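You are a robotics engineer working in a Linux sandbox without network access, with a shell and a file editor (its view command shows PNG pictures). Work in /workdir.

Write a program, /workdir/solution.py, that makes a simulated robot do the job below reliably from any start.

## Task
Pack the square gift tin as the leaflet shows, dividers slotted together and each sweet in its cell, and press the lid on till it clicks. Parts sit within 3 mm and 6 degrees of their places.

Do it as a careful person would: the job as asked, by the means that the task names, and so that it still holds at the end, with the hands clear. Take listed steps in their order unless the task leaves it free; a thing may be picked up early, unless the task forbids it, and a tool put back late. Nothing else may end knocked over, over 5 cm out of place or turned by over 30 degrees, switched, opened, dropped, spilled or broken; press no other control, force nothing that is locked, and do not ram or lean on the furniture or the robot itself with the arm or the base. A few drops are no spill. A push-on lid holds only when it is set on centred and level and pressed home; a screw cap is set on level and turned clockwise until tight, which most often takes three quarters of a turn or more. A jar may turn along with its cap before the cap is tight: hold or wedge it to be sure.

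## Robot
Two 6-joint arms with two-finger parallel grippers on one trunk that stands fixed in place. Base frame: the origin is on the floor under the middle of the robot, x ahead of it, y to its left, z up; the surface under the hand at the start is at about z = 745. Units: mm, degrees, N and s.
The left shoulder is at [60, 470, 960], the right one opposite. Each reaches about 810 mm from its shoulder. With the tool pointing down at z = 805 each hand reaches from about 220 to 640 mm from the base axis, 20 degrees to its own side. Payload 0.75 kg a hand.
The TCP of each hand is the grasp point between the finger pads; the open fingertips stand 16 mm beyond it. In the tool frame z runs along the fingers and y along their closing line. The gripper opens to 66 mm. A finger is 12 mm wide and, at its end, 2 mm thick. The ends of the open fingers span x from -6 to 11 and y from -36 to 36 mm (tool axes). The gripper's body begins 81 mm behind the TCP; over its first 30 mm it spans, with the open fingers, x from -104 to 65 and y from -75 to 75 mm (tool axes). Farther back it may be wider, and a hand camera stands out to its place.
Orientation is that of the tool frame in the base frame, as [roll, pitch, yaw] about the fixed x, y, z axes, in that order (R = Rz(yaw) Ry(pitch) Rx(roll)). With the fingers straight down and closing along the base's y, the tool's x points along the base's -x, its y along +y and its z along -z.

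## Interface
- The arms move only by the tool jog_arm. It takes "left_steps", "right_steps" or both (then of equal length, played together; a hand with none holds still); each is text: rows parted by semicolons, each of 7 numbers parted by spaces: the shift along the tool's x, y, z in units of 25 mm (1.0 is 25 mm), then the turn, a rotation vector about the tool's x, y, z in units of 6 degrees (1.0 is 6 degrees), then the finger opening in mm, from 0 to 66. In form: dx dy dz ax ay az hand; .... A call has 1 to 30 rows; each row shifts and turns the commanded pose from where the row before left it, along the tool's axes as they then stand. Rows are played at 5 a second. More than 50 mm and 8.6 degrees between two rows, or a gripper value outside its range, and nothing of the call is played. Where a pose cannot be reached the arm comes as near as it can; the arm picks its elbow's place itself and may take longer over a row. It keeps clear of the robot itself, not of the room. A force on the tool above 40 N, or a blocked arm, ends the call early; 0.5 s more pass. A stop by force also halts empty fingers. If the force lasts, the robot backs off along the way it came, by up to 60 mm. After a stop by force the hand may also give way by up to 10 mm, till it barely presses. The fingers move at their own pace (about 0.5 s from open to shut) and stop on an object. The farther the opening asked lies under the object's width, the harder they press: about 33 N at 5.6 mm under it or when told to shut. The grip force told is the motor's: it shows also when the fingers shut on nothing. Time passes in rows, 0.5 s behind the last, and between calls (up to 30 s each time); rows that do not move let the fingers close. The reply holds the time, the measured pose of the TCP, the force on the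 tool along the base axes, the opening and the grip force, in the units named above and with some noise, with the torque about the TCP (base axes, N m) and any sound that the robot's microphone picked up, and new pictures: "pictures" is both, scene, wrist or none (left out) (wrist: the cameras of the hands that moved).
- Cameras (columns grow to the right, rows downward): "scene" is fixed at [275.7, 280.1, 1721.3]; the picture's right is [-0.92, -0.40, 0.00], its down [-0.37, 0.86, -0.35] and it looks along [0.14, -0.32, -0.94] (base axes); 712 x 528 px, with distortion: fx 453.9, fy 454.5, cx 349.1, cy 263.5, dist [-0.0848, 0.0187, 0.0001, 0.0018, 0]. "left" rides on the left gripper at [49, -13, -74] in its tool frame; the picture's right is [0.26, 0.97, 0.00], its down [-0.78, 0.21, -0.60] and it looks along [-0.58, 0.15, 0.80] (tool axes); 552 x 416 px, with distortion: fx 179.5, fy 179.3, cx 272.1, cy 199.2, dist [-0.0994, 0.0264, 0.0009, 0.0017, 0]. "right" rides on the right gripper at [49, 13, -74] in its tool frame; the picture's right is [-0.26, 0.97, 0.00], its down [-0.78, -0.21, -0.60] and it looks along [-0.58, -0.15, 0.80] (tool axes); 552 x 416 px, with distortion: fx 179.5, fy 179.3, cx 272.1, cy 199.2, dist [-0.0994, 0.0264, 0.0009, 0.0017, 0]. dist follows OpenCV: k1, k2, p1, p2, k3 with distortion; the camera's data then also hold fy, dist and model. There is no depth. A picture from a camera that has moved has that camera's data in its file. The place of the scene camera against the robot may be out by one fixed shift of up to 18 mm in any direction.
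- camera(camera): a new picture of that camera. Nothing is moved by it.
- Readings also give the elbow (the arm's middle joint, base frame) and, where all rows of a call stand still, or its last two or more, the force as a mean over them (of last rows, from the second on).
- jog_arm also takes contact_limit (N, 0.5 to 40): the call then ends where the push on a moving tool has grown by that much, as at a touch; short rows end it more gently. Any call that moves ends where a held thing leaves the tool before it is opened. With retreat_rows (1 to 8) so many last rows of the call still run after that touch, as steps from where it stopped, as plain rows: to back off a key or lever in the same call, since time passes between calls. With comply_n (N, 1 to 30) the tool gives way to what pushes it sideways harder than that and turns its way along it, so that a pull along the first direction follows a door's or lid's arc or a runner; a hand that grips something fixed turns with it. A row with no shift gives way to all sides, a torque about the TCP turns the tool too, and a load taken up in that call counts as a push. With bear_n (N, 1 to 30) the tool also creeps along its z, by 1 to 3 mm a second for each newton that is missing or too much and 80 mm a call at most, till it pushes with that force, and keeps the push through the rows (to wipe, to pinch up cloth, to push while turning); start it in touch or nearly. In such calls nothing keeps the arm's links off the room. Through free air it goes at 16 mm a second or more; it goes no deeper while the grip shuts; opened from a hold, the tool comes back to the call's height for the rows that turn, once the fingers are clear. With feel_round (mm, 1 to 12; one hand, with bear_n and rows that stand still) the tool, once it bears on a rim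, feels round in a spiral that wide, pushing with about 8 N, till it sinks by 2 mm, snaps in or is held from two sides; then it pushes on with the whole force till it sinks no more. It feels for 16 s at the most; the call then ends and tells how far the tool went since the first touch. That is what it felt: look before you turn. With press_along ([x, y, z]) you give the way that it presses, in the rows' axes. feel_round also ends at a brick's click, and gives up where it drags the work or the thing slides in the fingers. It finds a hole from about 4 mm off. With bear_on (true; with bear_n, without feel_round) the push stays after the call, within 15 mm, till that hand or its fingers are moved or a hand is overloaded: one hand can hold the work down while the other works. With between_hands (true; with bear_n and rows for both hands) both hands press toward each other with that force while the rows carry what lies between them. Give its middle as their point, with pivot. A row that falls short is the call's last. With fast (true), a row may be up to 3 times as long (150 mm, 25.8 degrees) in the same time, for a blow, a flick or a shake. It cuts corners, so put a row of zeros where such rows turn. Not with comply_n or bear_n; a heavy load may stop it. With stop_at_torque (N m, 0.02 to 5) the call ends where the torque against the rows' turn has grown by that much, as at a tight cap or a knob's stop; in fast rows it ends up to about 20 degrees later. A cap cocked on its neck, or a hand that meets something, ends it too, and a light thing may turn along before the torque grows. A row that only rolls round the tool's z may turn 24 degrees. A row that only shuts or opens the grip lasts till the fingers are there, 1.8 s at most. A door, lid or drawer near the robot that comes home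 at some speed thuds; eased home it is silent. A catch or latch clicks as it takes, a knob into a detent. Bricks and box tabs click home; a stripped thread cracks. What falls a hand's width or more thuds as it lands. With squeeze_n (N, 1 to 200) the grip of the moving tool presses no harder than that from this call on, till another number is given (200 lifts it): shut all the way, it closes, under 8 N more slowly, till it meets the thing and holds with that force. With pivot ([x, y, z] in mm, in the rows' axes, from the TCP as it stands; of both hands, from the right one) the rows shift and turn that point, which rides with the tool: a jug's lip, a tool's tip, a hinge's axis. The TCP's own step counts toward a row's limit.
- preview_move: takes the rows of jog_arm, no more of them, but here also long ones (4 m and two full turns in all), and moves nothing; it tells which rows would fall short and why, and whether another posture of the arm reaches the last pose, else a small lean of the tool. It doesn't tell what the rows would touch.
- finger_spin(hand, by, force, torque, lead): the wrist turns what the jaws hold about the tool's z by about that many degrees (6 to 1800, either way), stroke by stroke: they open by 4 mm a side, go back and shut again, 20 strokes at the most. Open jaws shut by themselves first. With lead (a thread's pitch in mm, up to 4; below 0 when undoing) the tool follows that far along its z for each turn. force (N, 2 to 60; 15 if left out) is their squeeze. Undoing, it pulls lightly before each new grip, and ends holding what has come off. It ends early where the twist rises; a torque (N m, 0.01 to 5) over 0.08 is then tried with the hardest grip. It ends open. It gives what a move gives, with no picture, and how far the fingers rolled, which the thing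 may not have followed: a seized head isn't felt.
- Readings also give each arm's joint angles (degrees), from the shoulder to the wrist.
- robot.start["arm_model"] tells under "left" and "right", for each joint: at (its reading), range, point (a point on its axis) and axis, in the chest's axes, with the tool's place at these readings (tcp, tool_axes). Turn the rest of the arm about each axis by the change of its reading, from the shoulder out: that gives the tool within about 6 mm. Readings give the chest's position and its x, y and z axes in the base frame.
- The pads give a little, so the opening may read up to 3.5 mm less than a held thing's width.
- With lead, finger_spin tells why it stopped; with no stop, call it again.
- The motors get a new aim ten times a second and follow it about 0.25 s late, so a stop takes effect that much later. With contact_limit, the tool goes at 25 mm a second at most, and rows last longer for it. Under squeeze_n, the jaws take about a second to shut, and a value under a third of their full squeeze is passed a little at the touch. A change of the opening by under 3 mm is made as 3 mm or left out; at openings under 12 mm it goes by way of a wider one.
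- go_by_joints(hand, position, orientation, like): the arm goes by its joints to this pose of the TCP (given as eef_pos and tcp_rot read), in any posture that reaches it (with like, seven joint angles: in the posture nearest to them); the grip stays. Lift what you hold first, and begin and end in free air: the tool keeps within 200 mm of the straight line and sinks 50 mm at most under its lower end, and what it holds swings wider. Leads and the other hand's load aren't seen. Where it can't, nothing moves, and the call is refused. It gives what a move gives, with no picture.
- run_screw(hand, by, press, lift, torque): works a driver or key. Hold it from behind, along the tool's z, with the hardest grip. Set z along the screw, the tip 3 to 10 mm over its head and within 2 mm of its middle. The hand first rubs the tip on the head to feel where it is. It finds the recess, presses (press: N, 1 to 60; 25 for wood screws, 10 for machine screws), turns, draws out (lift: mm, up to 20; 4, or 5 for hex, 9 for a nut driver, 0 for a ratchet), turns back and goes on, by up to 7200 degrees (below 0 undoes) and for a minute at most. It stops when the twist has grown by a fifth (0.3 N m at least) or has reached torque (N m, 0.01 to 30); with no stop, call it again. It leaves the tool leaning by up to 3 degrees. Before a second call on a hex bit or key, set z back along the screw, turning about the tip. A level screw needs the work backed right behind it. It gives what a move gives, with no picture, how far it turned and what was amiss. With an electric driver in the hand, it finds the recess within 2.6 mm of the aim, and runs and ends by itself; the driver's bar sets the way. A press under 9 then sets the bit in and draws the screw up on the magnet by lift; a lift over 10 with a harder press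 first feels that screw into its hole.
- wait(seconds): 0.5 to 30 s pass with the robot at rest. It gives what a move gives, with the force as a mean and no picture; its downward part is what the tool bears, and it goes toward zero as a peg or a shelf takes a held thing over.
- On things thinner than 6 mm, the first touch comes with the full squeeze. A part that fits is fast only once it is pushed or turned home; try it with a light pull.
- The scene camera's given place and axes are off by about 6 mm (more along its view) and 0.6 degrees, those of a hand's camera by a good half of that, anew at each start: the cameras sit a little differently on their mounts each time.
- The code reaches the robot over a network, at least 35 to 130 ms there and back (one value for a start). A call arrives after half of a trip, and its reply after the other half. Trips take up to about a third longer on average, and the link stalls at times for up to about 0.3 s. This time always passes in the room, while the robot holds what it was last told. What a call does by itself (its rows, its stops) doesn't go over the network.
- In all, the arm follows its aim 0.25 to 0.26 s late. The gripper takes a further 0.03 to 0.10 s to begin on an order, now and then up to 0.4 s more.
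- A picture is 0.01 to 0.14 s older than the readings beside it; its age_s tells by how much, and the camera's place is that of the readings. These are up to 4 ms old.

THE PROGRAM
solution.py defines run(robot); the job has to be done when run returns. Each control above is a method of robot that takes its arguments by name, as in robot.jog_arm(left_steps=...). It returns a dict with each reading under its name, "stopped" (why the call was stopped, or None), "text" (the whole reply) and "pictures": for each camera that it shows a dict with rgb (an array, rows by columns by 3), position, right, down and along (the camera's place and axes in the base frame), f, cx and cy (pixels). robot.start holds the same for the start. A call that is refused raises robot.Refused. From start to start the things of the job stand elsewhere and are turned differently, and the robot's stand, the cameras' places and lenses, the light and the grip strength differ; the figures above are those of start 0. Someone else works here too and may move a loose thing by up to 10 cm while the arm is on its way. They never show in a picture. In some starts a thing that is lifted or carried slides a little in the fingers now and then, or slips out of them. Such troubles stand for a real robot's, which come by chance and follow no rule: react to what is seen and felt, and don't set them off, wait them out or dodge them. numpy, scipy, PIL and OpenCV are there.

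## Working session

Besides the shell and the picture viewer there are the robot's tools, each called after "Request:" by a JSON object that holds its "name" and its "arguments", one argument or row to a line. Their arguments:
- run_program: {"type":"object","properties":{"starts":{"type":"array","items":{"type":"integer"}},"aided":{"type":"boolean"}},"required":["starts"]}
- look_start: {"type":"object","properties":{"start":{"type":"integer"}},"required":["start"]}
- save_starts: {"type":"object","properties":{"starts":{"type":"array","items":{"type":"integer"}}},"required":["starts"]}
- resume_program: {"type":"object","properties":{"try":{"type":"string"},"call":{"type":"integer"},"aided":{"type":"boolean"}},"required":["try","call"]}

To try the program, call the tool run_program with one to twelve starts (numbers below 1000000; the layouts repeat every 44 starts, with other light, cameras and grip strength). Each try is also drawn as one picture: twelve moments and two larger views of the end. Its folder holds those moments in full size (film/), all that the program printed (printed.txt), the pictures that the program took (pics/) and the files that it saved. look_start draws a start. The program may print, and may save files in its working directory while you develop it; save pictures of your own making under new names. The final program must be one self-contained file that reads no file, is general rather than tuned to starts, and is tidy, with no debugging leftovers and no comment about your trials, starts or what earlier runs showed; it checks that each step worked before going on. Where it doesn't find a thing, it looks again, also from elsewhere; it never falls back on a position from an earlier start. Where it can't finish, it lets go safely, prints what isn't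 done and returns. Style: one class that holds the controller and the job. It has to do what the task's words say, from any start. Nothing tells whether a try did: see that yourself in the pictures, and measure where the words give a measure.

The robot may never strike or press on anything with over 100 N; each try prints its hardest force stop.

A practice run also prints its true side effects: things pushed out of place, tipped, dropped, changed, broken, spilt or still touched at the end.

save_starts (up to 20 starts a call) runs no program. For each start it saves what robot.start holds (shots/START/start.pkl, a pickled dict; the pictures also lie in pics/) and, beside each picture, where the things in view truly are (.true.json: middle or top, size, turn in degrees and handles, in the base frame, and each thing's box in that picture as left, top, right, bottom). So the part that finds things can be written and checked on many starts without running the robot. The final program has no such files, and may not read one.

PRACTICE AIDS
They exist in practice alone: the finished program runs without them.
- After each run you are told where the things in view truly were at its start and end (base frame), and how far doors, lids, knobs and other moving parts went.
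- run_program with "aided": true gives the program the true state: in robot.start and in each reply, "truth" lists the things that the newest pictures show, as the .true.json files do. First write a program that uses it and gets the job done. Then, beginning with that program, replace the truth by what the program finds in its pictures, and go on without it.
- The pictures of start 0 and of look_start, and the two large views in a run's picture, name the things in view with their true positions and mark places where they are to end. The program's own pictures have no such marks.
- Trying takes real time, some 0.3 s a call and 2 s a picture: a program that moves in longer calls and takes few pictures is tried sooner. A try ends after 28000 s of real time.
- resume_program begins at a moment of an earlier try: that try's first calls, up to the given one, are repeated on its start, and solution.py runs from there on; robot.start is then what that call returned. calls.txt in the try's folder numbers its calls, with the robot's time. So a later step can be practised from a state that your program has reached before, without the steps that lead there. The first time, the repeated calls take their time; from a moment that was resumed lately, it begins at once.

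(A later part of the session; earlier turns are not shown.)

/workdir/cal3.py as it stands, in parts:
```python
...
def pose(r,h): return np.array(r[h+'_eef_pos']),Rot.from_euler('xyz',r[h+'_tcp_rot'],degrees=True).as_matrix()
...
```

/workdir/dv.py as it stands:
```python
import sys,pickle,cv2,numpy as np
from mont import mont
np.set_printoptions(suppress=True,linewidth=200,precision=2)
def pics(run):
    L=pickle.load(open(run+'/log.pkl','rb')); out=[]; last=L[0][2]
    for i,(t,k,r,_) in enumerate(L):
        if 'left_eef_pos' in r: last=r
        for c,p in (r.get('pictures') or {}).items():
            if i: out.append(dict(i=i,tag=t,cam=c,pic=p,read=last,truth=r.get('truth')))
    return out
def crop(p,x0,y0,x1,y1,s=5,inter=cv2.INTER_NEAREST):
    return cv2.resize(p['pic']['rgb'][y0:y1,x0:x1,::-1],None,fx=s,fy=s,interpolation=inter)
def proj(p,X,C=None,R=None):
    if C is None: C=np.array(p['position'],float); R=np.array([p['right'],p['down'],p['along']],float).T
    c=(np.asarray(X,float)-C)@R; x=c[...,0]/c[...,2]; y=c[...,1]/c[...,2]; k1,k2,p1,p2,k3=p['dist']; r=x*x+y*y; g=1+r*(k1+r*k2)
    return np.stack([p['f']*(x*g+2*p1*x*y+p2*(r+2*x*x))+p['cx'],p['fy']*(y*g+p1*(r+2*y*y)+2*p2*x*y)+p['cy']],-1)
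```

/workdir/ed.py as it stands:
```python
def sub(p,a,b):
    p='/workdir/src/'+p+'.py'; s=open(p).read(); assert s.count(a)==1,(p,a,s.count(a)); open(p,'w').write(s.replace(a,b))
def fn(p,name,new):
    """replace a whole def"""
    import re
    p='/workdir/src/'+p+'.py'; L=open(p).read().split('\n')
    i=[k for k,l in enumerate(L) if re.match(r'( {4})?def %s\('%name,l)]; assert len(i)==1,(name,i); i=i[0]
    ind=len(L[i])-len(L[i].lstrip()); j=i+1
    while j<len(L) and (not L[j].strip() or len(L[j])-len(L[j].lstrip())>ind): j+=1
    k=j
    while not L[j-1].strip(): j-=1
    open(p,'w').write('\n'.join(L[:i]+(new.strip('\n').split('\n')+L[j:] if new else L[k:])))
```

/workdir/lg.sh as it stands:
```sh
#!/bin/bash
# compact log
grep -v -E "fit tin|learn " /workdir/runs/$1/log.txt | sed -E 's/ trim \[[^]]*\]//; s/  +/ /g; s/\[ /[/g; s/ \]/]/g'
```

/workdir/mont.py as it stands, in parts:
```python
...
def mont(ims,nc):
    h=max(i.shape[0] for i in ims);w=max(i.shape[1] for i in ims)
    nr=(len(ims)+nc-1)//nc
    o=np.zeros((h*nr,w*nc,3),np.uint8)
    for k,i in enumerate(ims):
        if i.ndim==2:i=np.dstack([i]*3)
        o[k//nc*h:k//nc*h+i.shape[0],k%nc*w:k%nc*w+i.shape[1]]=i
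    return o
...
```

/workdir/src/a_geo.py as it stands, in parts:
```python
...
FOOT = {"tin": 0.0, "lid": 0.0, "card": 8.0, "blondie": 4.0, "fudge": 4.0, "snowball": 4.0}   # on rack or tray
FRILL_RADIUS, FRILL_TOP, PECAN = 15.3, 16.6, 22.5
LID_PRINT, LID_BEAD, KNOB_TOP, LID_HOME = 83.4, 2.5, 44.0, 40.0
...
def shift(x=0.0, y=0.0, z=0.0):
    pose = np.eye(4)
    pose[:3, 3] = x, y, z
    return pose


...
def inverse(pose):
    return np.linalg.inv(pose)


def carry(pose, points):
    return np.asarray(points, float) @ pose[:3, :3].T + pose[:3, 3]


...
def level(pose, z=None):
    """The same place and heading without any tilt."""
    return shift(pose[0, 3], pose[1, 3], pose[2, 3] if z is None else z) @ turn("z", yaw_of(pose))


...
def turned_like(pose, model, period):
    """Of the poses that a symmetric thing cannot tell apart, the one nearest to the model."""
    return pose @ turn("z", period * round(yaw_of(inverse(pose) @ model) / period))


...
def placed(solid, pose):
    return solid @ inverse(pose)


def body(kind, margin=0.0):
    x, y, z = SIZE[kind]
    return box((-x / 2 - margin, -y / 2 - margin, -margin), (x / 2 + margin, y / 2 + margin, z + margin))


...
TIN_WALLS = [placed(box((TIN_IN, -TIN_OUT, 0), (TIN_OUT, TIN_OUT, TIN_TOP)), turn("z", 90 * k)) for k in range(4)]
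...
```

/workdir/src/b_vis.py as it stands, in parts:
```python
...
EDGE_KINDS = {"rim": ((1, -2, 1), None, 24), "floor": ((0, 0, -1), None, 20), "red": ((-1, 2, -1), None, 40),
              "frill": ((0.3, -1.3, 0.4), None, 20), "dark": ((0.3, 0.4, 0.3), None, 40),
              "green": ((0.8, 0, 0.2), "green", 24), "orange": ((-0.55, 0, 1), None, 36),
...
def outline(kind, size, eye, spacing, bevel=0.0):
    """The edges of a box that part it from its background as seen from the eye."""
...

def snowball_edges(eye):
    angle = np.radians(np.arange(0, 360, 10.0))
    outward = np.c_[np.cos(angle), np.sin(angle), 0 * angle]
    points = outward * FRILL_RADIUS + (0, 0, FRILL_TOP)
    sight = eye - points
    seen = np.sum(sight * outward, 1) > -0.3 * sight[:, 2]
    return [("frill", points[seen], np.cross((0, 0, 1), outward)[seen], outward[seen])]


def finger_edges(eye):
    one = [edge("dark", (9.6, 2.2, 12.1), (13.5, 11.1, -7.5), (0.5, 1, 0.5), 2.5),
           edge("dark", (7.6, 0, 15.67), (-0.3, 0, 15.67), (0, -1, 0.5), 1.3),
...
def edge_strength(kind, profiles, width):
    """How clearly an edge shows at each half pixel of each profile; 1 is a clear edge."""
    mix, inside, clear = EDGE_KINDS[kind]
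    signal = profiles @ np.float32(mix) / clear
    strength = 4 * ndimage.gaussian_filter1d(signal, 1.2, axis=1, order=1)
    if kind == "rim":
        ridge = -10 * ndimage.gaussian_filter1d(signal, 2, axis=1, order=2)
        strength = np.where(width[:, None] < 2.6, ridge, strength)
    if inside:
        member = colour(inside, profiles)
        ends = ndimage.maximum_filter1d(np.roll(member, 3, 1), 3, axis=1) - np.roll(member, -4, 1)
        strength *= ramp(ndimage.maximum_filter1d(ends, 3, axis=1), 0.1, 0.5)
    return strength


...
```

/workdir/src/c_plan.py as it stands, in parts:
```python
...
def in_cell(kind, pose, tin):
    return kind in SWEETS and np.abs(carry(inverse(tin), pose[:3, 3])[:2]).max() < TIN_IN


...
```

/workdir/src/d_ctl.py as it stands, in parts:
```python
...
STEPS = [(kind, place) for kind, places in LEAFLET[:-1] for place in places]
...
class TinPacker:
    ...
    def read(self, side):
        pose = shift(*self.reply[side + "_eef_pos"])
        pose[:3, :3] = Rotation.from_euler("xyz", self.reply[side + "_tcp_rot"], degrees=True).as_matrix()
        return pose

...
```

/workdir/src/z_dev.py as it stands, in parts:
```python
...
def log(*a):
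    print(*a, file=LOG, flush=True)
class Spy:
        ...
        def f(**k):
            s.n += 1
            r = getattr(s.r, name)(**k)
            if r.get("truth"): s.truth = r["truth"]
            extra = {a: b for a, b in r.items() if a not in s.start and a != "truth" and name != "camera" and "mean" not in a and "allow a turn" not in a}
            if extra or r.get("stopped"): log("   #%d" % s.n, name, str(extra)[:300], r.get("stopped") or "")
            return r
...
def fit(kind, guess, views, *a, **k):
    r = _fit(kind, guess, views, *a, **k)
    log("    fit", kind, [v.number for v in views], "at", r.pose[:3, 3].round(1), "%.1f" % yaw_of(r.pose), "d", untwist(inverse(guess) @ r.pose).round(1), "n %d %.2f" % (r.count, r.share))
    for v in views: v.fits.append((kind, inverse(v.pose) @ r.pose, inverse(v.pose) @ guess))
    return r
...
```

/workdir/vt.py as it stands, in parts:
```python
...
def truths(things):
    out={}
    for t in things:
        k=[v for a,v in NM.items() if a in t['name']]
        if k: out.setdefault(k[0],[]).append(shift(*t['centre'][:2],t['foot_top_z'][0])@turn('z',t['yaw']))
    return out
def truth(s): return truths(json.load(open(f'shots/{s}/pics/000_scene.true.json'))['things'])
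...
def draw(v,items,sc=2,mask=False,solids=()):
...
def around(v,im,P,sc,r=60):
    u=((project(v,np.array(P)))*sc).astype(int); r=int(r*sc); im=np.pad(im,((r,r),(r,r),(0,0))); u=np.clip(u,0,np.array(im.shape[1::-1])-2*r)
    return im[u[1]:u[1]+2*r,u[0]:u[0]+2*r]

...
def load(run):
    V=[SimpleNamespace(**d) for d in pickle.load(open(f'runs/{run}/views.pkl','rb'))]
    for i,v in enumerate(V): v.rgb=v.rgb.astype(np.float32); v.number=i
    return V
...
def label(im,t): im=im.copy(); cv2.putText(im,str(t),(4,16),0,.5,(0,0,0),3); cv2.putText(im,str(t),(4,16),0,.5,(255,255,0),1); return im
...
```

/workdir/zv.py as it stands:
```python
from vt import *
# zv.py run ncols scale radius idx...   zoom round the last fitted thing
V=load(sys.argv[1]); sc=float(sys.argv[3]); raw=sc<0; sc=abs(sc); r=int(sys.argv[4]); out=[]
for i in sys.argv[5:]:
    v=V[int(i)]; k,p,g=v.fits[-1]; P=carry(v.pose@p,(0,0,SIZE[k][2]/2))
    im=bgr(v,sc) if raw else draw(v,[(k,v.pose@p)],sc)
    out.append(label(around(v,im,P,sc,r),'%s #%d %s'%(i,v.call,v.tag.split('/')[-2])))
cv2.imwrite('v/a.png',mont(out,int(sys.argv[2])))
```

```bash
cd /workdir && ./lg.sh 016_start0 | grep -E "SNAP|PICK|OFFSET|TROUBLE|stock" | cut -c1-170 | tail -n +8
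```

```text
 stock [('blondie', [539.0, -258.0], 78, 1.0), ('blondie', [339.0, -333.0], 92, 0.74)]
 PICK right blondie [539. -258.] [0. 0.] cost 4.1 lean 0 roll 0 0 yaw -12 turn 0
 OFFSET blondie [0. 0. 4.] [0.02 -0.46 -0.25 0.03 -0.01 -0.02]
SNAP 302 ('blondie', array([0., 0., 22.])) t 523
 PICK right blondie [339. -333.] [0. 0.] cost 1.4 lean 4 roll 0 0 yaw 2 turn 0
TROUBLE the blondie does not show in the fingers
SNAP 314 ('blondie', array([0., 0., 22.])) t 545
TROUBLE the blondie does not show in the fingers
SNAP 316 ('blondie', array([0., 0., 22.])) t 547
TROUBLE the blondie does not show in the fingers
SNAP 318 ('blondie', array([0., 0., 22.])) t 548
 OFFSET blondie [0. 0. 22.] [-0.19 -0.12 -0.04 0.03 0.02 -0.64]
SNAP 334 ('fudge', array([-60., -60., 4.])) t 569
 stock [('fudge', [466.0, -345.0], 78, 0.98), ('fudge', [477.0, -225.0], 92, 0.97), ('fudge', [406.0, -311.0], 86, 0.97), ('fudge', [349.0, -213.0], 78, 0.92)]
 PICK right fudge [477. -225.] [-60. -60.] cost 19.7 lean 12 roll 0 -7 yaw 2 turn 0
 OFFSET fudge [-60. -60. 4.] [-0.11 0.82 -0.35 0.02 0.09 -0.4]
SNAP 365 ('fudge', array([60., -60., 4.])) t 618
 PICK right fudge [466. -345.] [60. -60.] cost 9.7 lean 0 roll 0 4 yaw 78 turn 180
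 OFFSET fudge [60. -60. 4.] [0.54 0.66 -0.01 -0.03 0.05 0.17]
SNAP 389 ('fudge', array([-60., 60., 4.])) t 658
 PICK right fudge [349. -213.] [-60. 60.] cost 7.9 lean 0 roll 0 -4 yaw -12 turn 0
 OFFSET fudge [-60. 60. 4.] [0.57 0.45 -0.07 -0.09 0.13 -1.55]
SNAP 414 ('fudge', array([60., 60., 4.])) t 698
 PICK right fudge [406. -311.] [60. 60.] cost 7.6 lean 0 roll 0 4 yaw -4 turn 0
 OFFSET fudge [60. 60. 4.] [-0.83 0.21 -0.23 -0.02 -0.05 -0.17]
SNAP 434 ('snowball', array([0., -60., 4.])) t 733
 stock [('snowball', [344.0, -273.0], 0, 0.45), ('snowball', [472.0, -283.0], 0, 0.4), ('snowball', [532.0, -319.0], 0, 0.34), ('snowball', [411.0, -248.0], 0, 0.3)]
 PICK right snowball [532. -319.] [0. -60.] cost 5.6 lean 12 roll 0 0 yaw 15 turn -105
 OFFSET snowball [0. -60. 4.] [-0.88 -6.55 0.38 -0.01 0.02 0.05]
 PICK left snowball [394. 44.] [0. -60.] cost 3.5 lean 0 roll 0 0 yaw -102 turn -105
 OFFSET snowball [0. -60. 4.] [-1.16 4.07 0.13 0.02 0.05 0.02]
 PICK left snowball [393. 34.] [0. -60.] cost 4.5 lean 0 roll 0 0 yaw -101 turn -105
 OFFSET snowball [0. -60. 4.] [-0.58 2.56 0.07 0.01 0.04 0.07]
 PICK left snowball [392. 35.] [0. -60.] cost 3.3 lean 0 roll 0 0 yaw -101 turn -105
 OFFSET snowball [0. -60. 4.] [-1.73 3.37 0.04 0.02 0.03 -0.06]
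 PICK left snowball [393. 34.] [0. -60.] cost 3.6 lean 0 roll 4 0 yaw -101 turn -105
 OFFSET snowball [0. -60. 4.] [0.08 3.35 -0.16 0.01 0.06 0.08]
 PICK left snowball [392. 34.] [0. -60.] cost 2.8 lean 0 roll 0 0 yaw -101 turn -105
 OFFSET snowball [0. -60. 4.] [-0.56 2.36 0.12 -0.01 0.03 -0.01]
SNAP 583 ('snowball', array([-60., 0., 4.])) t 960
 PICK right snowball [472. -283.] [-60. 0.] cost 3.3 lean 4 roll 0 0 yaw 30 turn 150
 OFFSET snowball [-60. 0. 4.] [-0.52 -0.35 0.34 0.04 -0.01 0.16]
SNAP 613 ('snowball', array([60., 0., 4.])) t 1009
 PICK right snowball [411. -248.] [60. 0.] cost 1.4 lean 0 roll 0 0 yaw 30 turn 150
 OFFSET snowball [60. 0. 4.] [-4.45 0.37 0.04 0. -0.06 0.07]
 PICK right snowball [325. -10.] [60. 0.] cost 2.7 lean 0 roll 0 0 yaw -12 turn 150
 OFFSET snowball [60. 0. 4.] [-3.79 1.04 0.08 0.02 0.01 0.01]
 PICK right snowball [324. -10.] [60. 0.] cost 4.0 lean 0 roll 0 0 yaw -12 turn 150
 OFFSET snowball [60. 0. 4.] [-4.05 1.39 0.08 0.01 -0.04 0.09]
 PICK left snowball [324. -11.] [60. 0.] cost 4.3 lean 0 roll -4 0 yaw -11 turn 150
 OFFSET snowball [60. 0. 4.] [-4.21 -1.1 -0.19 0.03 -0.03 0.12]
 PICK right snowball [326. -9.] [60. 0.] cost 4.6 lean 0 roll 0 0 yaw -11 turn 150
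 OFFSET snowball [60. 0. 4.] [-4.07 1.48 -0.04 0.01 0.03 0.03]
 PICK left snowball [324. -11.] [60. 0.] cost 4.2 lean 0 roll -4 0 yaw -12 turn 150
 OFFSET snowball [60. 0. 4.] [-4.19 -1.25 0.11 0. -0.04 0.02]
TROUBLE the snowball does not come to sit in its place
SNAP 759 ('snowball', array([60., 0., 4.])) t 1243
 PICK right snowball [326. -8.] [60. 0.] cost 4.3 lean 0 roll 4 0 yaw -12 turn 150
 OFFSET snowball [60. 0. 4.] [-3.1 1.81 0.01 0.02 -0.05 0.06]
 PICK left snowball [322. -11.] [60. 0.] cost 3.5 lean 0 roll -4 0 yaw -11 turn 150
 OFFSET snowball [60. 0. 4.] [-3.27 -1.82 0.14 -0.03 0.03 0.05]
 PICK right snowball [325. -8.] [60. 0.] cost 3.1 lean 0 roll 4 0 yaw -11 turn 150
 OFFSET snowball [60. 0. 4.] [-3.5 1.97 0.05 0.01 -0. 0.06]
 PICK left snowball [322. -11.] [60. 0.] cost 3.2 lean 0 roll -4 0 yaw -11 turn 150
 OFFSET snowball [60. 0. 4.] [-3.5 -2.12 0.14 0.02 -0.02 0.07]
 PICK right snowball [325. -8.] [60. 0.] cost 2.7 lean 0 roll 4 0 yaw -11 turn 150
TROUBLE the snowball is not where it was
SNAP 875 ('snowball', array([60., 0., 4.])) t 1440
 stock [('snowball', [344.0, -272.0], 0, 0.46)]
 PICK right snowball [344. -272.] [60. 0.] cost 1.4 lean 0 roll 0 0 yaw 30 turn 150
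TROUBLE the right arm stopped: stopped in row 5 (right hand): the held thing left the tool; the commanded pose is now the measured one
SNAP 915 ('snowball', array([60., 0., 4.])) t 1498
```

```bash
cd /workdir && ./lg.sh 016_start0 | cut -c1-150 | awk '/SNAP 434/,/OFFSET snowball \[0. -60. 4.\] \[-1.16/' | grep -v -E "^ #[0-9]+ move" ; ./lg.sh 016_start0 | cut -c1-200 | awk '/SNAP 875/,/Traceback/' | tail -22
```

```text
SNAP 434 ('snowball', array([0., -60., 4.])) t 733
 #205 fingers r (0,) {} 0.0 26.0
 fit snowball [52] at [533.4 -321.9 748.8] 0.0 d [1.6 -0.6 -0.2 0. 0. 0.] n 12 0.48
 fit snowball [52] at [472.8 -283.8 748.4] 0.0 d [1. -0. -0.6 0. 0. 0.] n 15 0.42
 fit snowball [52] at [410.9 -247.6 748.8] -0.0 d [0.5 -1.3 -0.2 -0. 0. -0.] n 16 0.84
 fit snowball [53] at [344.3 -273.2 747.9] -0.0 d [0.3 -0.4 -1.1 0. -0. 0.] n 27 0.75
 fit snowball [53] at [411.4 -247.4 748.6] -0.0 d [-0.1 -1.6 -0.4 -0. 0. -0.] n 17 0.47
 fit snowball [53] at [472.1 -282.6 748.9] 0.0 d [0.6 0.7 -0.1 0. 0. 0.] n 13 0.72
 fit snowball [53] at [532. -319. 749.] 0.0 d [0.5 0.3 0. 0. 0. 0.] n 11 1.00
 fit snowball [53] at [336.7 -197.7 749.] -0.0 d [1.6 0.1 -0. -0. 0. -0.] n 2 0.08
 stock [('snowball', [344.0, -273.0], 0, 0.45), ('snowball', [472.0, -283.0], 0, 0.4), ('snowball', [532.0, -319.0], 0, 0.34), ('snowball', [411.0, -2
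 PICK right snowball [532. -319.] [0. -60.] cost 5.6 lean 12 roll 0 0 yaw 15 turn -105
 #211 fingers r (48,) {} 47.8 0.1
 fit snowball [54] at [531.8 -322.2 748.9] -0.0 d [-0.2 -3.2 -0.1 0. -0. -0.] n 15 0.68
 #214 fingers r (48.0,) {} 47.8 0.0
 fit snowball [55] at [531.7 -322.2 748.7] 0.0 d [-0.2 -0. -0.2 -0. -0. -0.] n 19 0.90
 #218 fingers r (0,) {} 32.4 2.1
 fit snowball [56] at [390.8 39.4 814.9] 78.9 d [0.2 0. -0.3 0.3 -0.6 -0.] n 15 0.94
 follow snowball in tin [0.96 -61.33 70.09] [0.41 -0.73 -89.56] tip [1.93 0.03 12.83]
 fit snowball [57] at [392.1 37. 786.5] 78.4 d [0.3 -0.1 -0.3 0.2 -0.3 -0.] n 15 0.83
 follow snowball in tin [-0.83 -59.02 41.82] [0.12 -0.23 -90.05] tip [1.67 0.19 13.08]
 #228 fingers r (37.0,) {} 37.0 0.1
 fit snowball [58] at [394.1 44. 748.7] 63.4 d [6.3 0.3 -0. -0. 0. -0.] n 14 0.67
 OFFSET snowball [0. -60. 4.] [-0.88 -6.55 0.38 -0.01 0.02 0.05]
 PICK left snowball [394. 44.] [0. -60.] cost 3.5 lean 0 roll 0 0 yaw -102 turn -105
 #233 fingers l (48,) {} 47.5 0.1
 fit snowball [59] at [393.1 34.6 748.7] 63.4 d [-8.8 -3.4 0. 0. -0. -0.] n 13 0.57
 #237 fingers l (38.0,) {} 37.5 0.0
 fit snowball [60] at [393.4 34.7 748.6] 63.4 d [0.2 -0.2 -0. 0. -0. 0.] n 14 0.61
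 #244 fingers l (0,) {} 31.7 3.9
 fit snowball [61] at [394.1 40.1 812.4] -101.6 d [-2.3 -0. -0.3 -0.1 -1.2 -0.] n 16 0.94
 follow snowball in tin [-1.29 -63.06 67.25] [0.04 -1.32 89.77] tip [3.9 -0.05 13.08]
 fit snowball [62] at [392.7 36.9 786.8] -101.5 d [0.1 0. 0.1 0. -0.1 -0.] n 16 0.94
 follow snowball in tin [-0.43 -59.39 41.52] [0.1 -0.35 89.82] tip [3.85 -0.1 12.97]
 #254 fingers l (36.7,) {} 36.7 0.1
 fit snowball [63] at [392.7 33.5 749.3] 63.7 d [-3.7 -2.1 -0. 0. -0. -0.] n 16 0.67
 OFFSET snowball [0. -60. 4.] [-1.16 4.07 0.13 0.02 0.05 0.02]
 #671 move r [344.6 -272.8 787.7] miss [1.1 1.3 0.7] F [1.0, 0.1, 0.8] gap 48.2
 #672 move r [344.6 -272.8 787.7] miss [1. 1.3 0.7] F [0.9, -0.2, 0.4] gap 48.2
 fit snowball [150] at [344.2 -272.6 748.5] 0.0 d [-0.4 0.2 -0.2 -0. -0. -0.] n 22 0.96
 #674 move r [344.2 -272.6 760.5] miss [-1.2 -0.3 -1.7] F [-0.7, 0.0, -0.3] gap 48.2
 #675 move r [344.2 -272.6 760.5] miss [-1.2 -0.4 -1.9] F [0.7, 1.1, -2.5] gap 48.2
 #676 move r [344.2 -272.6 760.5] miss [-0.4 -0.9 -1.] F [1.1, 2.6, -1.3] gap 48.2
 #677 fingers r (0,) {} 32.8 2.0
 #678 move r [343.1 -273.2 826.1] miss [-0.2 -0.4 -1.5] F [0.8, 1.6, -0.2] gap 32.8
 #679 move r [319.6 -9.2 825.9] miss [-2.9 -1.4 -1.2] F [-0.1, -0.1, -0.9] gap 32.8
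 fit snowball [151] at [317.8 -11.3 813.3] -11.1 d [0.1 -0.5 -0.3 0.1 -0.4 0.] n 20 1.00
 follow snowball in tin [61.09 2.81 68.34] [-0.22 -0.66 -179.67] tip [-1.18 0.45 11.45]
 #681 move r [318.4 -8. 798.4] miss [-1.5 0.7 0.1] F [0.5, 1.3, -0.9] gap 32.8
 #682 move r [318.4 -8. 798.4] miss [-1.1 0.9 0.1] F [2.9, 2.8, -0.1] gap 32.8
 fit snowball [152] at [318.5 -7.9 787.] -11.4 d [0.2 -0.1 -0.1 -0.1 -0.3 0.] n 19 1.00
 follow snowball in tin [61.06 -0.66 41.78] [-0.01 -0.2 -179.85] tip [-1.31 0.51 11.51]
 #684 jog_arm {'stopped in row 5 (right hand)': 'the held thing left the tool; the commanded pose is now the measured one'} stopped in row 5 (right hand): the held thing left the tool; the commanded p
TROUBLE the right arm stopped: stopped in row 5 (right hand): the held thing left the tool; the commanded pose is now the measured one
 #685 move r [318.5 -7.8 826.5] miss [-0.7 -1. -2.4] F [-1.0, -2.4, -0.8] gap 26.7
SNAP 915 ('snowball', array([60., 0., 4.])) t 1498
 #686 move r [318.2 -8. 826.7] miss [0.5 0.4 1.2] F [0.6, 1.9, 0.6] gap 26.7
 fit snowball [153] at [319.9 -8.4 816.4] -11.3 d [0.1 0. 0. -0. 0. -0.] n 1 0.09
Traceback (most recent call last):
```

```bash
cd /workdir && python zv.py 016_start0 4 3.5 56 54 55 56 58 59 60 63 150 90 95 146 147
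```

```text
Traceback (most recent call last):
  File "/workdir/zv.py", line 5, in <module>
    v=V[int(i)]; k,p,g=v.fits[-1]; P=carry(v.pose@p,(0,0,SIZE[k][2]/2))
                       ~~~~~~^^^^
IndexError: list index out of range
```

View /workdir/v/a.png

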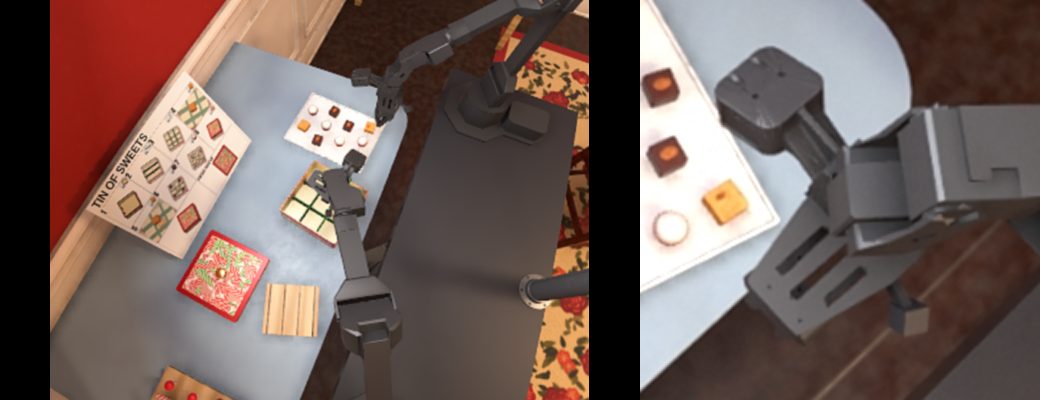

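```bash
cd /workdir && ./lg.sh 016_start0 | grep -E "fit snowball \[(8[89]|9[0-9]|14[0-9])\]|TROUBLE the snow" | cut -c1-120; python zv.py 016_start0 4 3.5 56 54 55 56 58 59 60 63 150 93 94 95 145
```

```text
 fit snowball [88] at [438.3 -32.7 748.3] -41.5 d [0.2 0.8 -0. 0. 0. -0.] n 16 0.67
 fit snowball [89] at [410.8 -246.7 748.7] -0.0 d [-0.1 1. -0.1 -0. -0. -0.] n 19 0.79
 fit snowball [90] at [410.5 -246.6 748.5] -0.0 d [-0.3 0. -0.2 0. -0. -0.] n 20 0.91
 fit snowball [91] at [318.9 -9.5 814.4] -11.5 d [0.8 -0.4 -0.4 0.2 -0.3 0.] n 20 1.00
 fit snowball [92] at [319.7 -8.2 786.] -11.5 d [0.4 -0.1 -0.2 0. -0.6 -0.] n 20 1.00
 fit snowball [93] at [324.6 -10. 749.] -41.5 d [4.4 2. -0. -0. 0. 0.] n 15 0.62
 fit snowball [94] at [324. -10.1 749.] -41.5 d [-0.4 -0.5 -0.1 0. -0. 0.] n 13 0.52
 fit snowball [95] at [324.4 -10.3 748.9] -41.5 d [0.5 0.2 -0.1 0. -0. -0.] n 14 0.64
 fit snowball [96] at [315.7 -7.2 811.9] -11.4 d [-4.4 -0.4 -0.3 0.3 -1.9 0.] n 20 1.00
 fit snowball [97] at [319.8 -8.8 787.1] -11.7 d [0. -0.1 0.2 -0. -0.1 0.] n 20 1.00
 fit snowball [98] at [323.8 -10.5 749.] -41.5 d [3.9 1. -0. -0. 0. 0.] n 15 0.60
 fit snowball [99] at [324.3 -10.7 749.] -41.5 d [0.6 0.2 -0.1 0. -0. -0.] n 16 0.64
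TROUBLE the snowball does not come to sit in its place
 fit snowball [140] at [331.5 -8.9 748.9] -41.2 d [6.1 5.8 0.1 -0. 0. -0.] n 6 0.29
TROUBLE the snowball is not where it was
 fit snowball [142] at [343.9 -273.3 747.8] -0.0 d [-0.2 -0.4 -1.2 0. -0. 0.] n 27 0.75
 fit snowball [142] at [336.4 -197.8 749.] 0.0 d [1.3 0. -0. -0. 0. 0.] n 2 0.08
 fit snowball [143] at [557.3 -216.3 749.] 0.0 d [-0.9 0.5 0. -0. -0. 0.] n 5 0.19
 fit snowball [144] at [344. -272.9 748.9] -0.0 d [-0. 0.6 -0.1 0. -0. 0.] n 10 0.38
 fit snowball [144] at [337.4 -195.1 749.] 0.0 d [0.8 -1.1 -0. 0. 0. 0.] n 7 0.25
 fit snowball [145] at [344.4 -272.3 748.8] 0.0 d [0.4 0.1 -0.2 0. 0. -0.] n 17 0.81
 fit snowball [148] at [342.9 -269.7 748.9] 0.0 d [-1.1 2.9 -0.1 -0. -0. -0.] n 15 0.50
 fit snowball [148] at [335.4 -200.2 748.9] -0.0 d [0.3 -1.1 -0.1 0. -0. -0.] n 2 0.09
 fit snowball [148] at [322.3 -354.9 749.] -0.0 d [0.8 1.6 -0. -0. 0. 0.] n 11 0.31
 fit snowball [149] at [344.6 -272.8 748.7] 0.0 d [0.2 -0.5 -0.1 -0. 0. 0.] n 19 0.76
```

View /workdir/v/a.png

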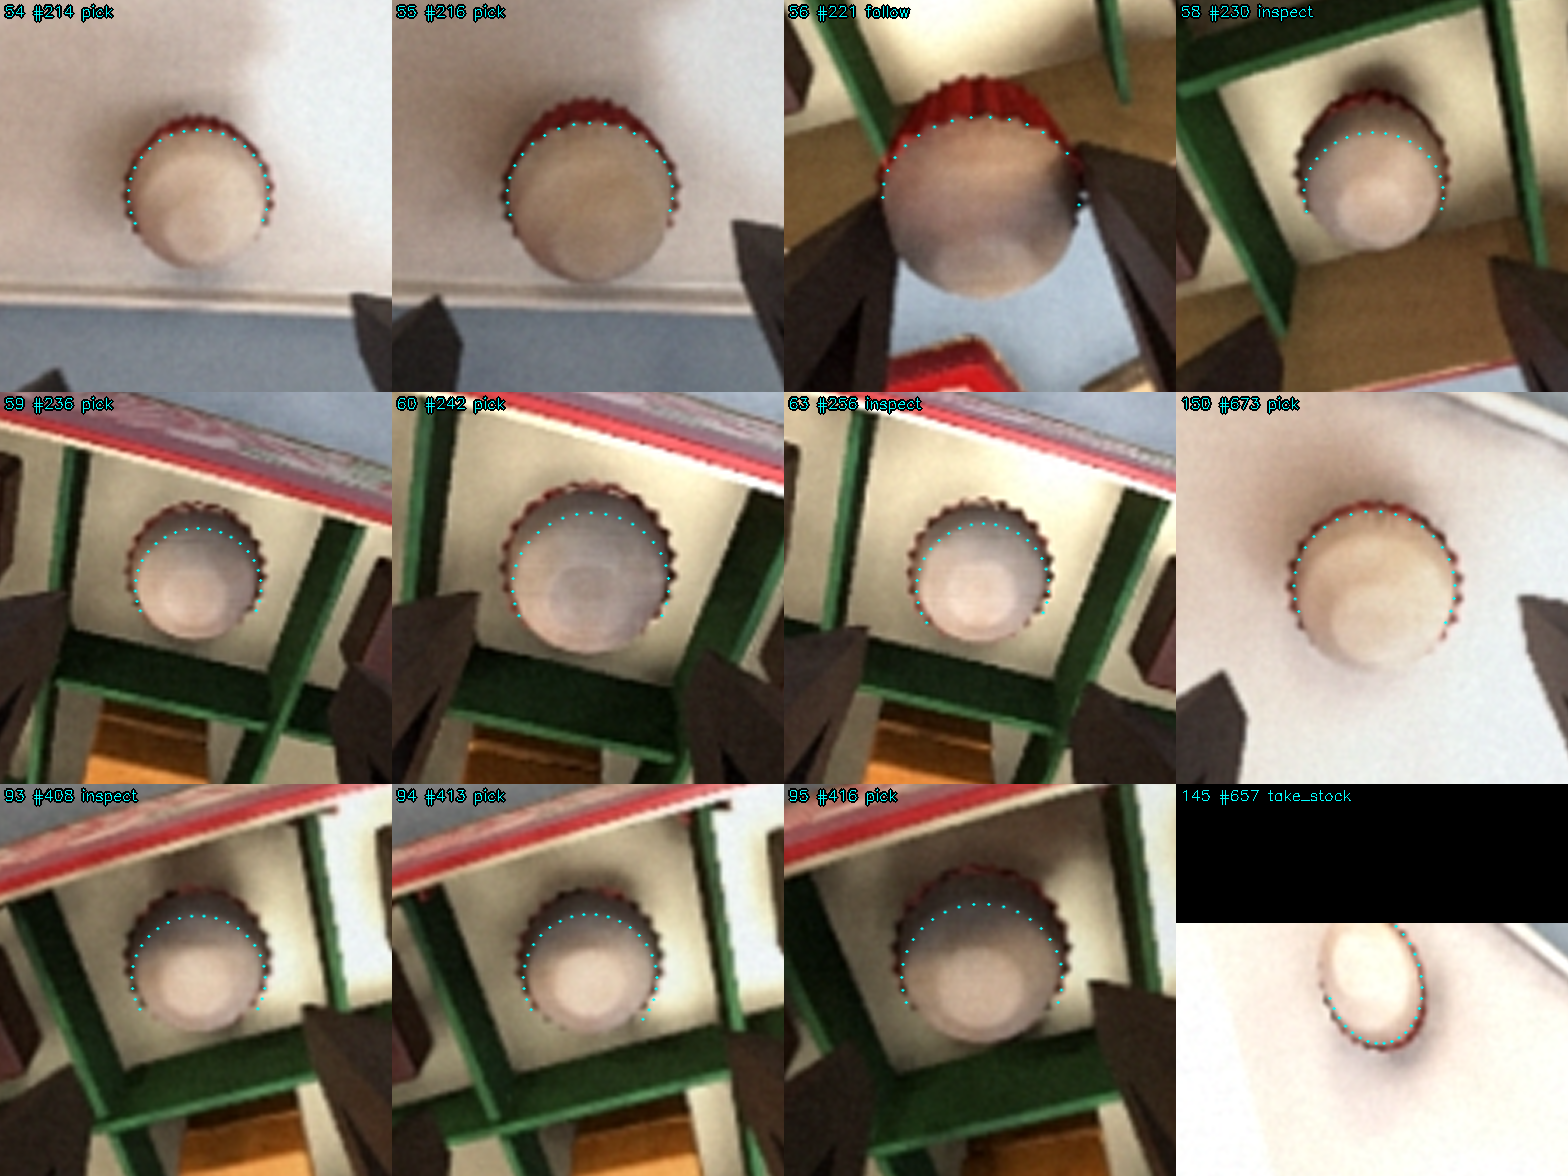

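```bash
cd /workdir && cat > t13.py <<'E'
from vt import *
exec(open('src/c_plan.py').read()); exec(open('src/d_ctl.py').read().split('class ')[0])
V=load(sys.argv[1]); kind=sys.argv[2]; rng=np.random.default_rng(0); E={}; ims=[]
for v in V:
    F=[f for f in v.fits if f[0]==kind]
    if not F or 'stock' in v.tag: continue
    tag=v.tag.split('/')[-2]; p=v.pose@F[-1][1]; g=v.pose@F[-1][2]
    T=truths(v.truth); tn=[f for f in v.fits if f[0]=='tin']
    if tn and 'tin' in T: tin=v.pose@tn[-1][1]; M=tin@inverse(turned_like(T['tin'][0],tin,90))
    t=min([M@x for x in T[kind]],key=lambda x:np.linalg.norm((x-p)[:3,3]))
    sol=[placed(w,tin) for w in TIN_WALLS]+[placed(body('card',1.5),tin@pl) for _,pl in STEPS[:4]]
    cell=in_cell(kind,p,tin); key=tag+('_cell' if cell else '')
    for k in range(2):
        g2=(g if tag=='follow' else level(t,749))@shift(*rng.normal(size=2)*(1 if tag=='follow' else 3))
        r=fit(kind,g2,[v],(2,1,1,1.5,2,3) if tag=='follow' else (4,4,.5,.2,.2,3),14,sol)
        e=(inverse(level(v.tool))[:3,:3]@(r.pose-t)[:3,3]); E.setdefault(key,[]).append([*e,r.count,r.share])
    if v.number in map(int,sys.argv[3:]): ims.append(label(around(v,draw(v,[(kind,r.pose)],3.5),carry(r.pose,(0,0,15)),3.5,56),v.number))
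for k,e in E.items(): e=np.array(e); print(k,len(e),'mean',e.mean(0),'sd',e.std(0),'min',e.min(0),'max',e.max(0))
if ims: cv2.imwrite('v/a.png',mont(ims,4))
E
python t13.py 016_start0 snowball; python - <<'E'
from ed import *
fn('b_vis','snowball_edges','''
def snowball_edges(eye):
    """The red paper case: where it meets the ball, and its outline."""
    angle = np.radians(np.arange(0, 360, 10.0))
    outward = np.c_[np.cos(angle), np.sin(angle), 0 * angle]
    inner, top, foot = (outward * radius + (0, 0, z) for radius, z in CASE_RINGS)
    facing = np.sum((eye - top) * outward, 1) / (eye - top)[:, 2]
    outer = np.where(facing[:, None] > 0.3, foot, top)
    seen, along = facing > -0.3, np.cross((0, 0, 1), outward)
    return [(kind, points[seen], along[seen], outward[seen]) for kind, points in (("frill", inner), ("case", outer))]
''')
sub('a_geo','FRILL_RADIUS, FRILL_TOP, PECAN = 15.3, 16.6, 22.5','''FRILL_TOP, PECAN = 16.6, 22.5
CASE_RINGS = (15.3, FRILL_TOP), (17.0, FRILL_TOP), (13.0, 0.0)      # radius and height: lip inside, outside, foot''')
sub('b_vis','''"frill": ((0.3, -1.3, 0.4), None, 20),''','''"frill": ((1, -1, 0), None, 14), "case": ((0, 1, 0), None, 40),''')
sub('b_vis','''    signal = profiles @ np.float32(mix) / clear
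''','''    signal = (100 * np.log(profiles + 20) if kind in ("frill", "case") else profiles) @ np.float32(mix) / clear
''')
E
python t13.py 016_start0 snowball 54 55 56 58 59 60 63 150 93 94 95 91
```

```text
Traceback (most recent call last):
  File "/workdir/t13.py", line 10, in <module>
    t=min([M@x for x in T[kind]],key=lambda x:np.linalg.norm((x-p)[:3,3]))
           ^
NameError: name 'M' is not defined. Did you mean: 'NM'?
Traceback (most recent call last):
  File "/workdir/t13.py", line 10, in <module>
    t=min([M@x for x in T[kind]],key=lambda x:np.linalg.norm((x-p)[:3,3]))
           ^
NameError: name 'M' is not defined. Did you mean: 'NM'?
```

View /workdir/v/a.png

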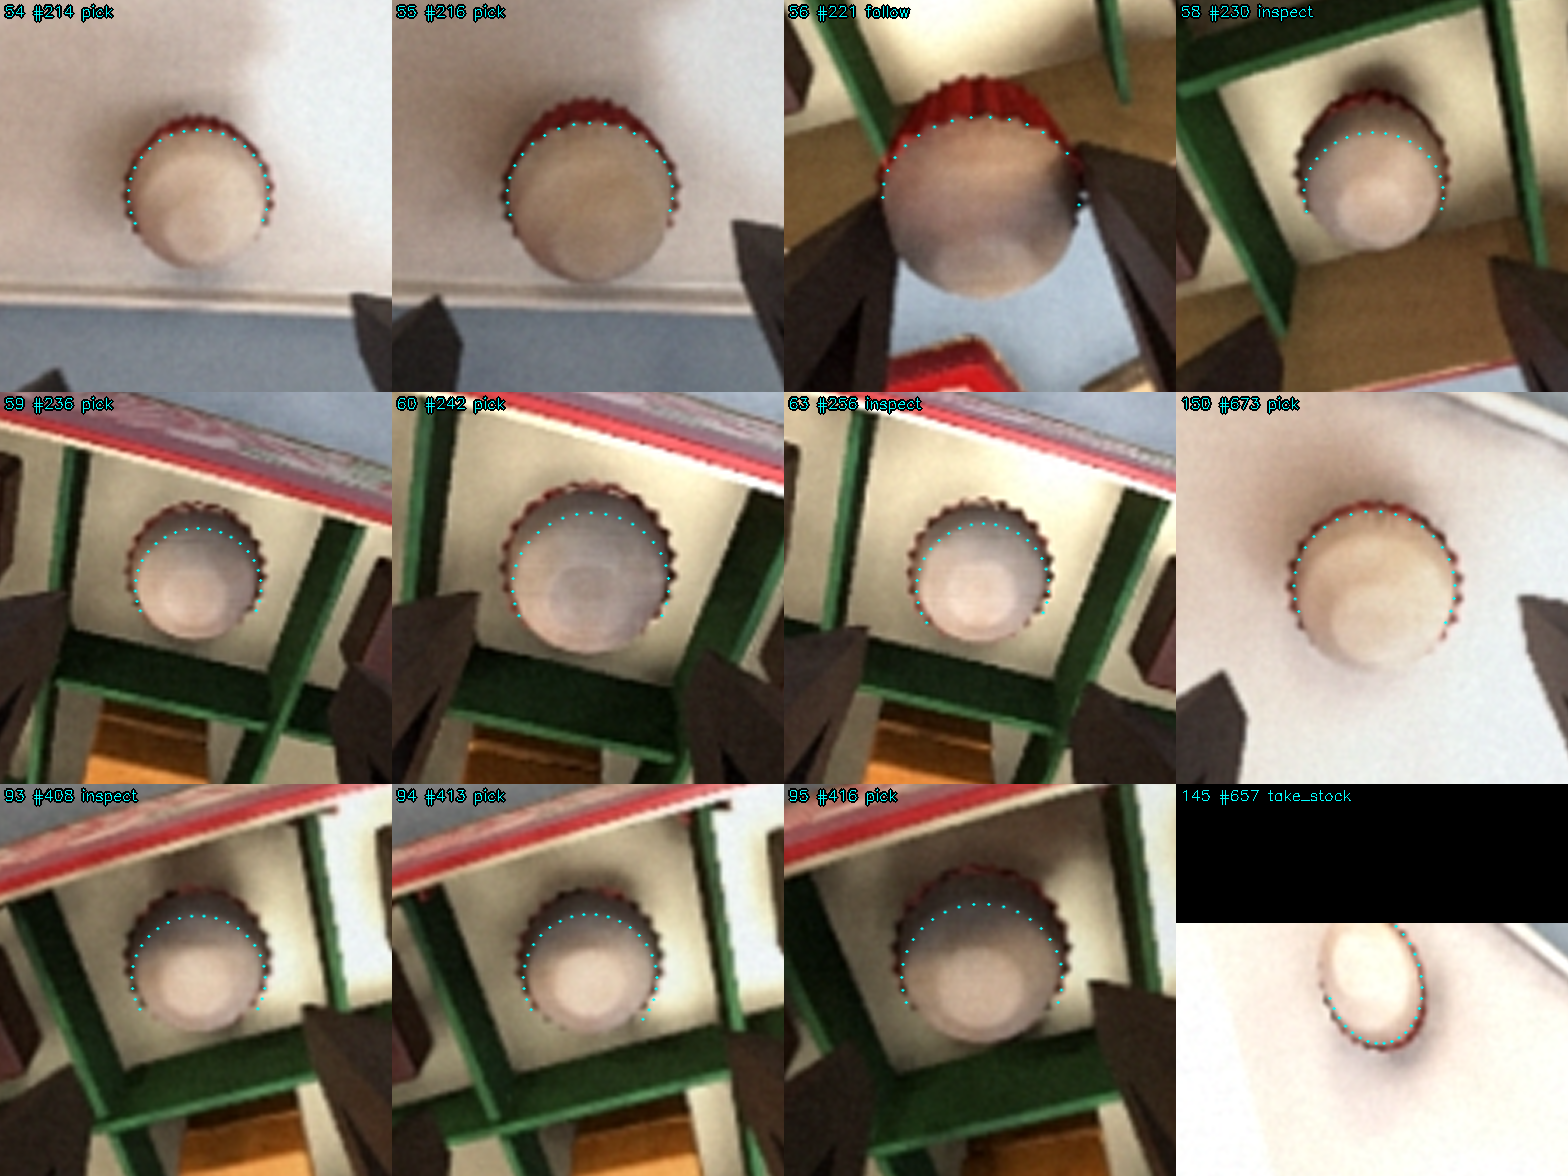

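```bash
cd /workdir && python - <<'E'
s=open('t13.py').read()
s=s.replace('''    T=truths(v.truth); tn=[f for f in v.fits if f[0]=='tin']
    if tn and 'tin' in T: tin=v.pose@tn[-1][1]; M=tin@inverse(turned_like(T['tin'][0],tin,90))
''','').replace('''    F=[f for''','''    T=truths(v.truth); tn=[f for f in v.fits if f[0]=='tin']
    if tn and 'tin' in T: tin=v.pose@tn[-1][1]; M=tin@inverse(turned_like(T['tin'][0],tin,90))
    F=[f for''').replace("if not F or","if kind not in T or not F or")
open('t13.py','w').write(s)
E
python t13.py 016_start0 snowball 54 55 56 58 59 60 63 150 93 94 95 91; python -c "
from vt import *
V=load('016_start0'); print(V[58].truth[:1], [t for t in V[58].truth if 'snow' in t['name']])"
```

```text
pick 16 mean [ 1.56  0.63  0.72 34.38  0.76] sd [0.87 1.27 0.5  7.11 0.13] min [ 0.57 -1.42 -0.2  24.    0.59] max [ 3.13  2.2   1.08 43.    0.91]
follow_cell 74 mean [-0.69  0.13  0.24 25.8   0.76] sd [1.47 0.64 3.61 3.15 0.08] min [ -9.13  -0.96 -20.55  11.     0.48] max [ 0.5   2.43  2.61 32.    0.9 ]
inspect_cell 34 mean [-0.95  0.35 -0.11 37.44  0.74] sd [0.43 0.58 0.34 6.23 0.12] min [-1.59 -0.81 -0.5  28.    0.6 ] max [-0.05  1.14  0.82 49.    0.98]
pick_cell 60 mean [-0.65  0.12 -0.14 33.92  0.71] sd [1.37 0.73 0.26 6.96 0.15] min [-3.14 -1.18 -0.54 21.    0.46] max [ 2.26  1.09  0.55 47.    0.98]
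[{'name': 'square gift tin', 'centre': [388.0, -19.0, 772.0], 'size': [186.0, 186.0, 54.0], 'yaw': -11.0, 'tilt': 0, 'foot_top_z': [745.0, 799.0]}] [{'name': 'snowball cookie', 'centre': [355.0, -271.0, 765.0], 'size': [34.0, 34.0, 32.0], 'yaw': -94.0, 'tilt': 0, 'foot_top_z': [749.0, 781.0]}, {'name': 'snowball cookie', 'centre': [422.0, -243.0, 765.0], 'size': [34.0, 34.0, 32.0], 'yaw': -87.0, 'tilt': 0, 'foot_top_z': [749.0, 781.0]}, {'name': 'snowball cookie', 'centre': [483.0, -280.0, 765.0], 'size': [34.0, 34.0, 32.0], 'yaw': -101.0, 'tilt': 0, 'foot_top_z': [749.0, 781.0]}, {'name': 'snowball cookie', 'centre': [399.0, 41.0, 765.0], 'size': [34.0, 34.0, 32.0], 'yaw': -29.0, 'tilt': 0, 'foot_top_z': [749.0, 781.0]}]
```

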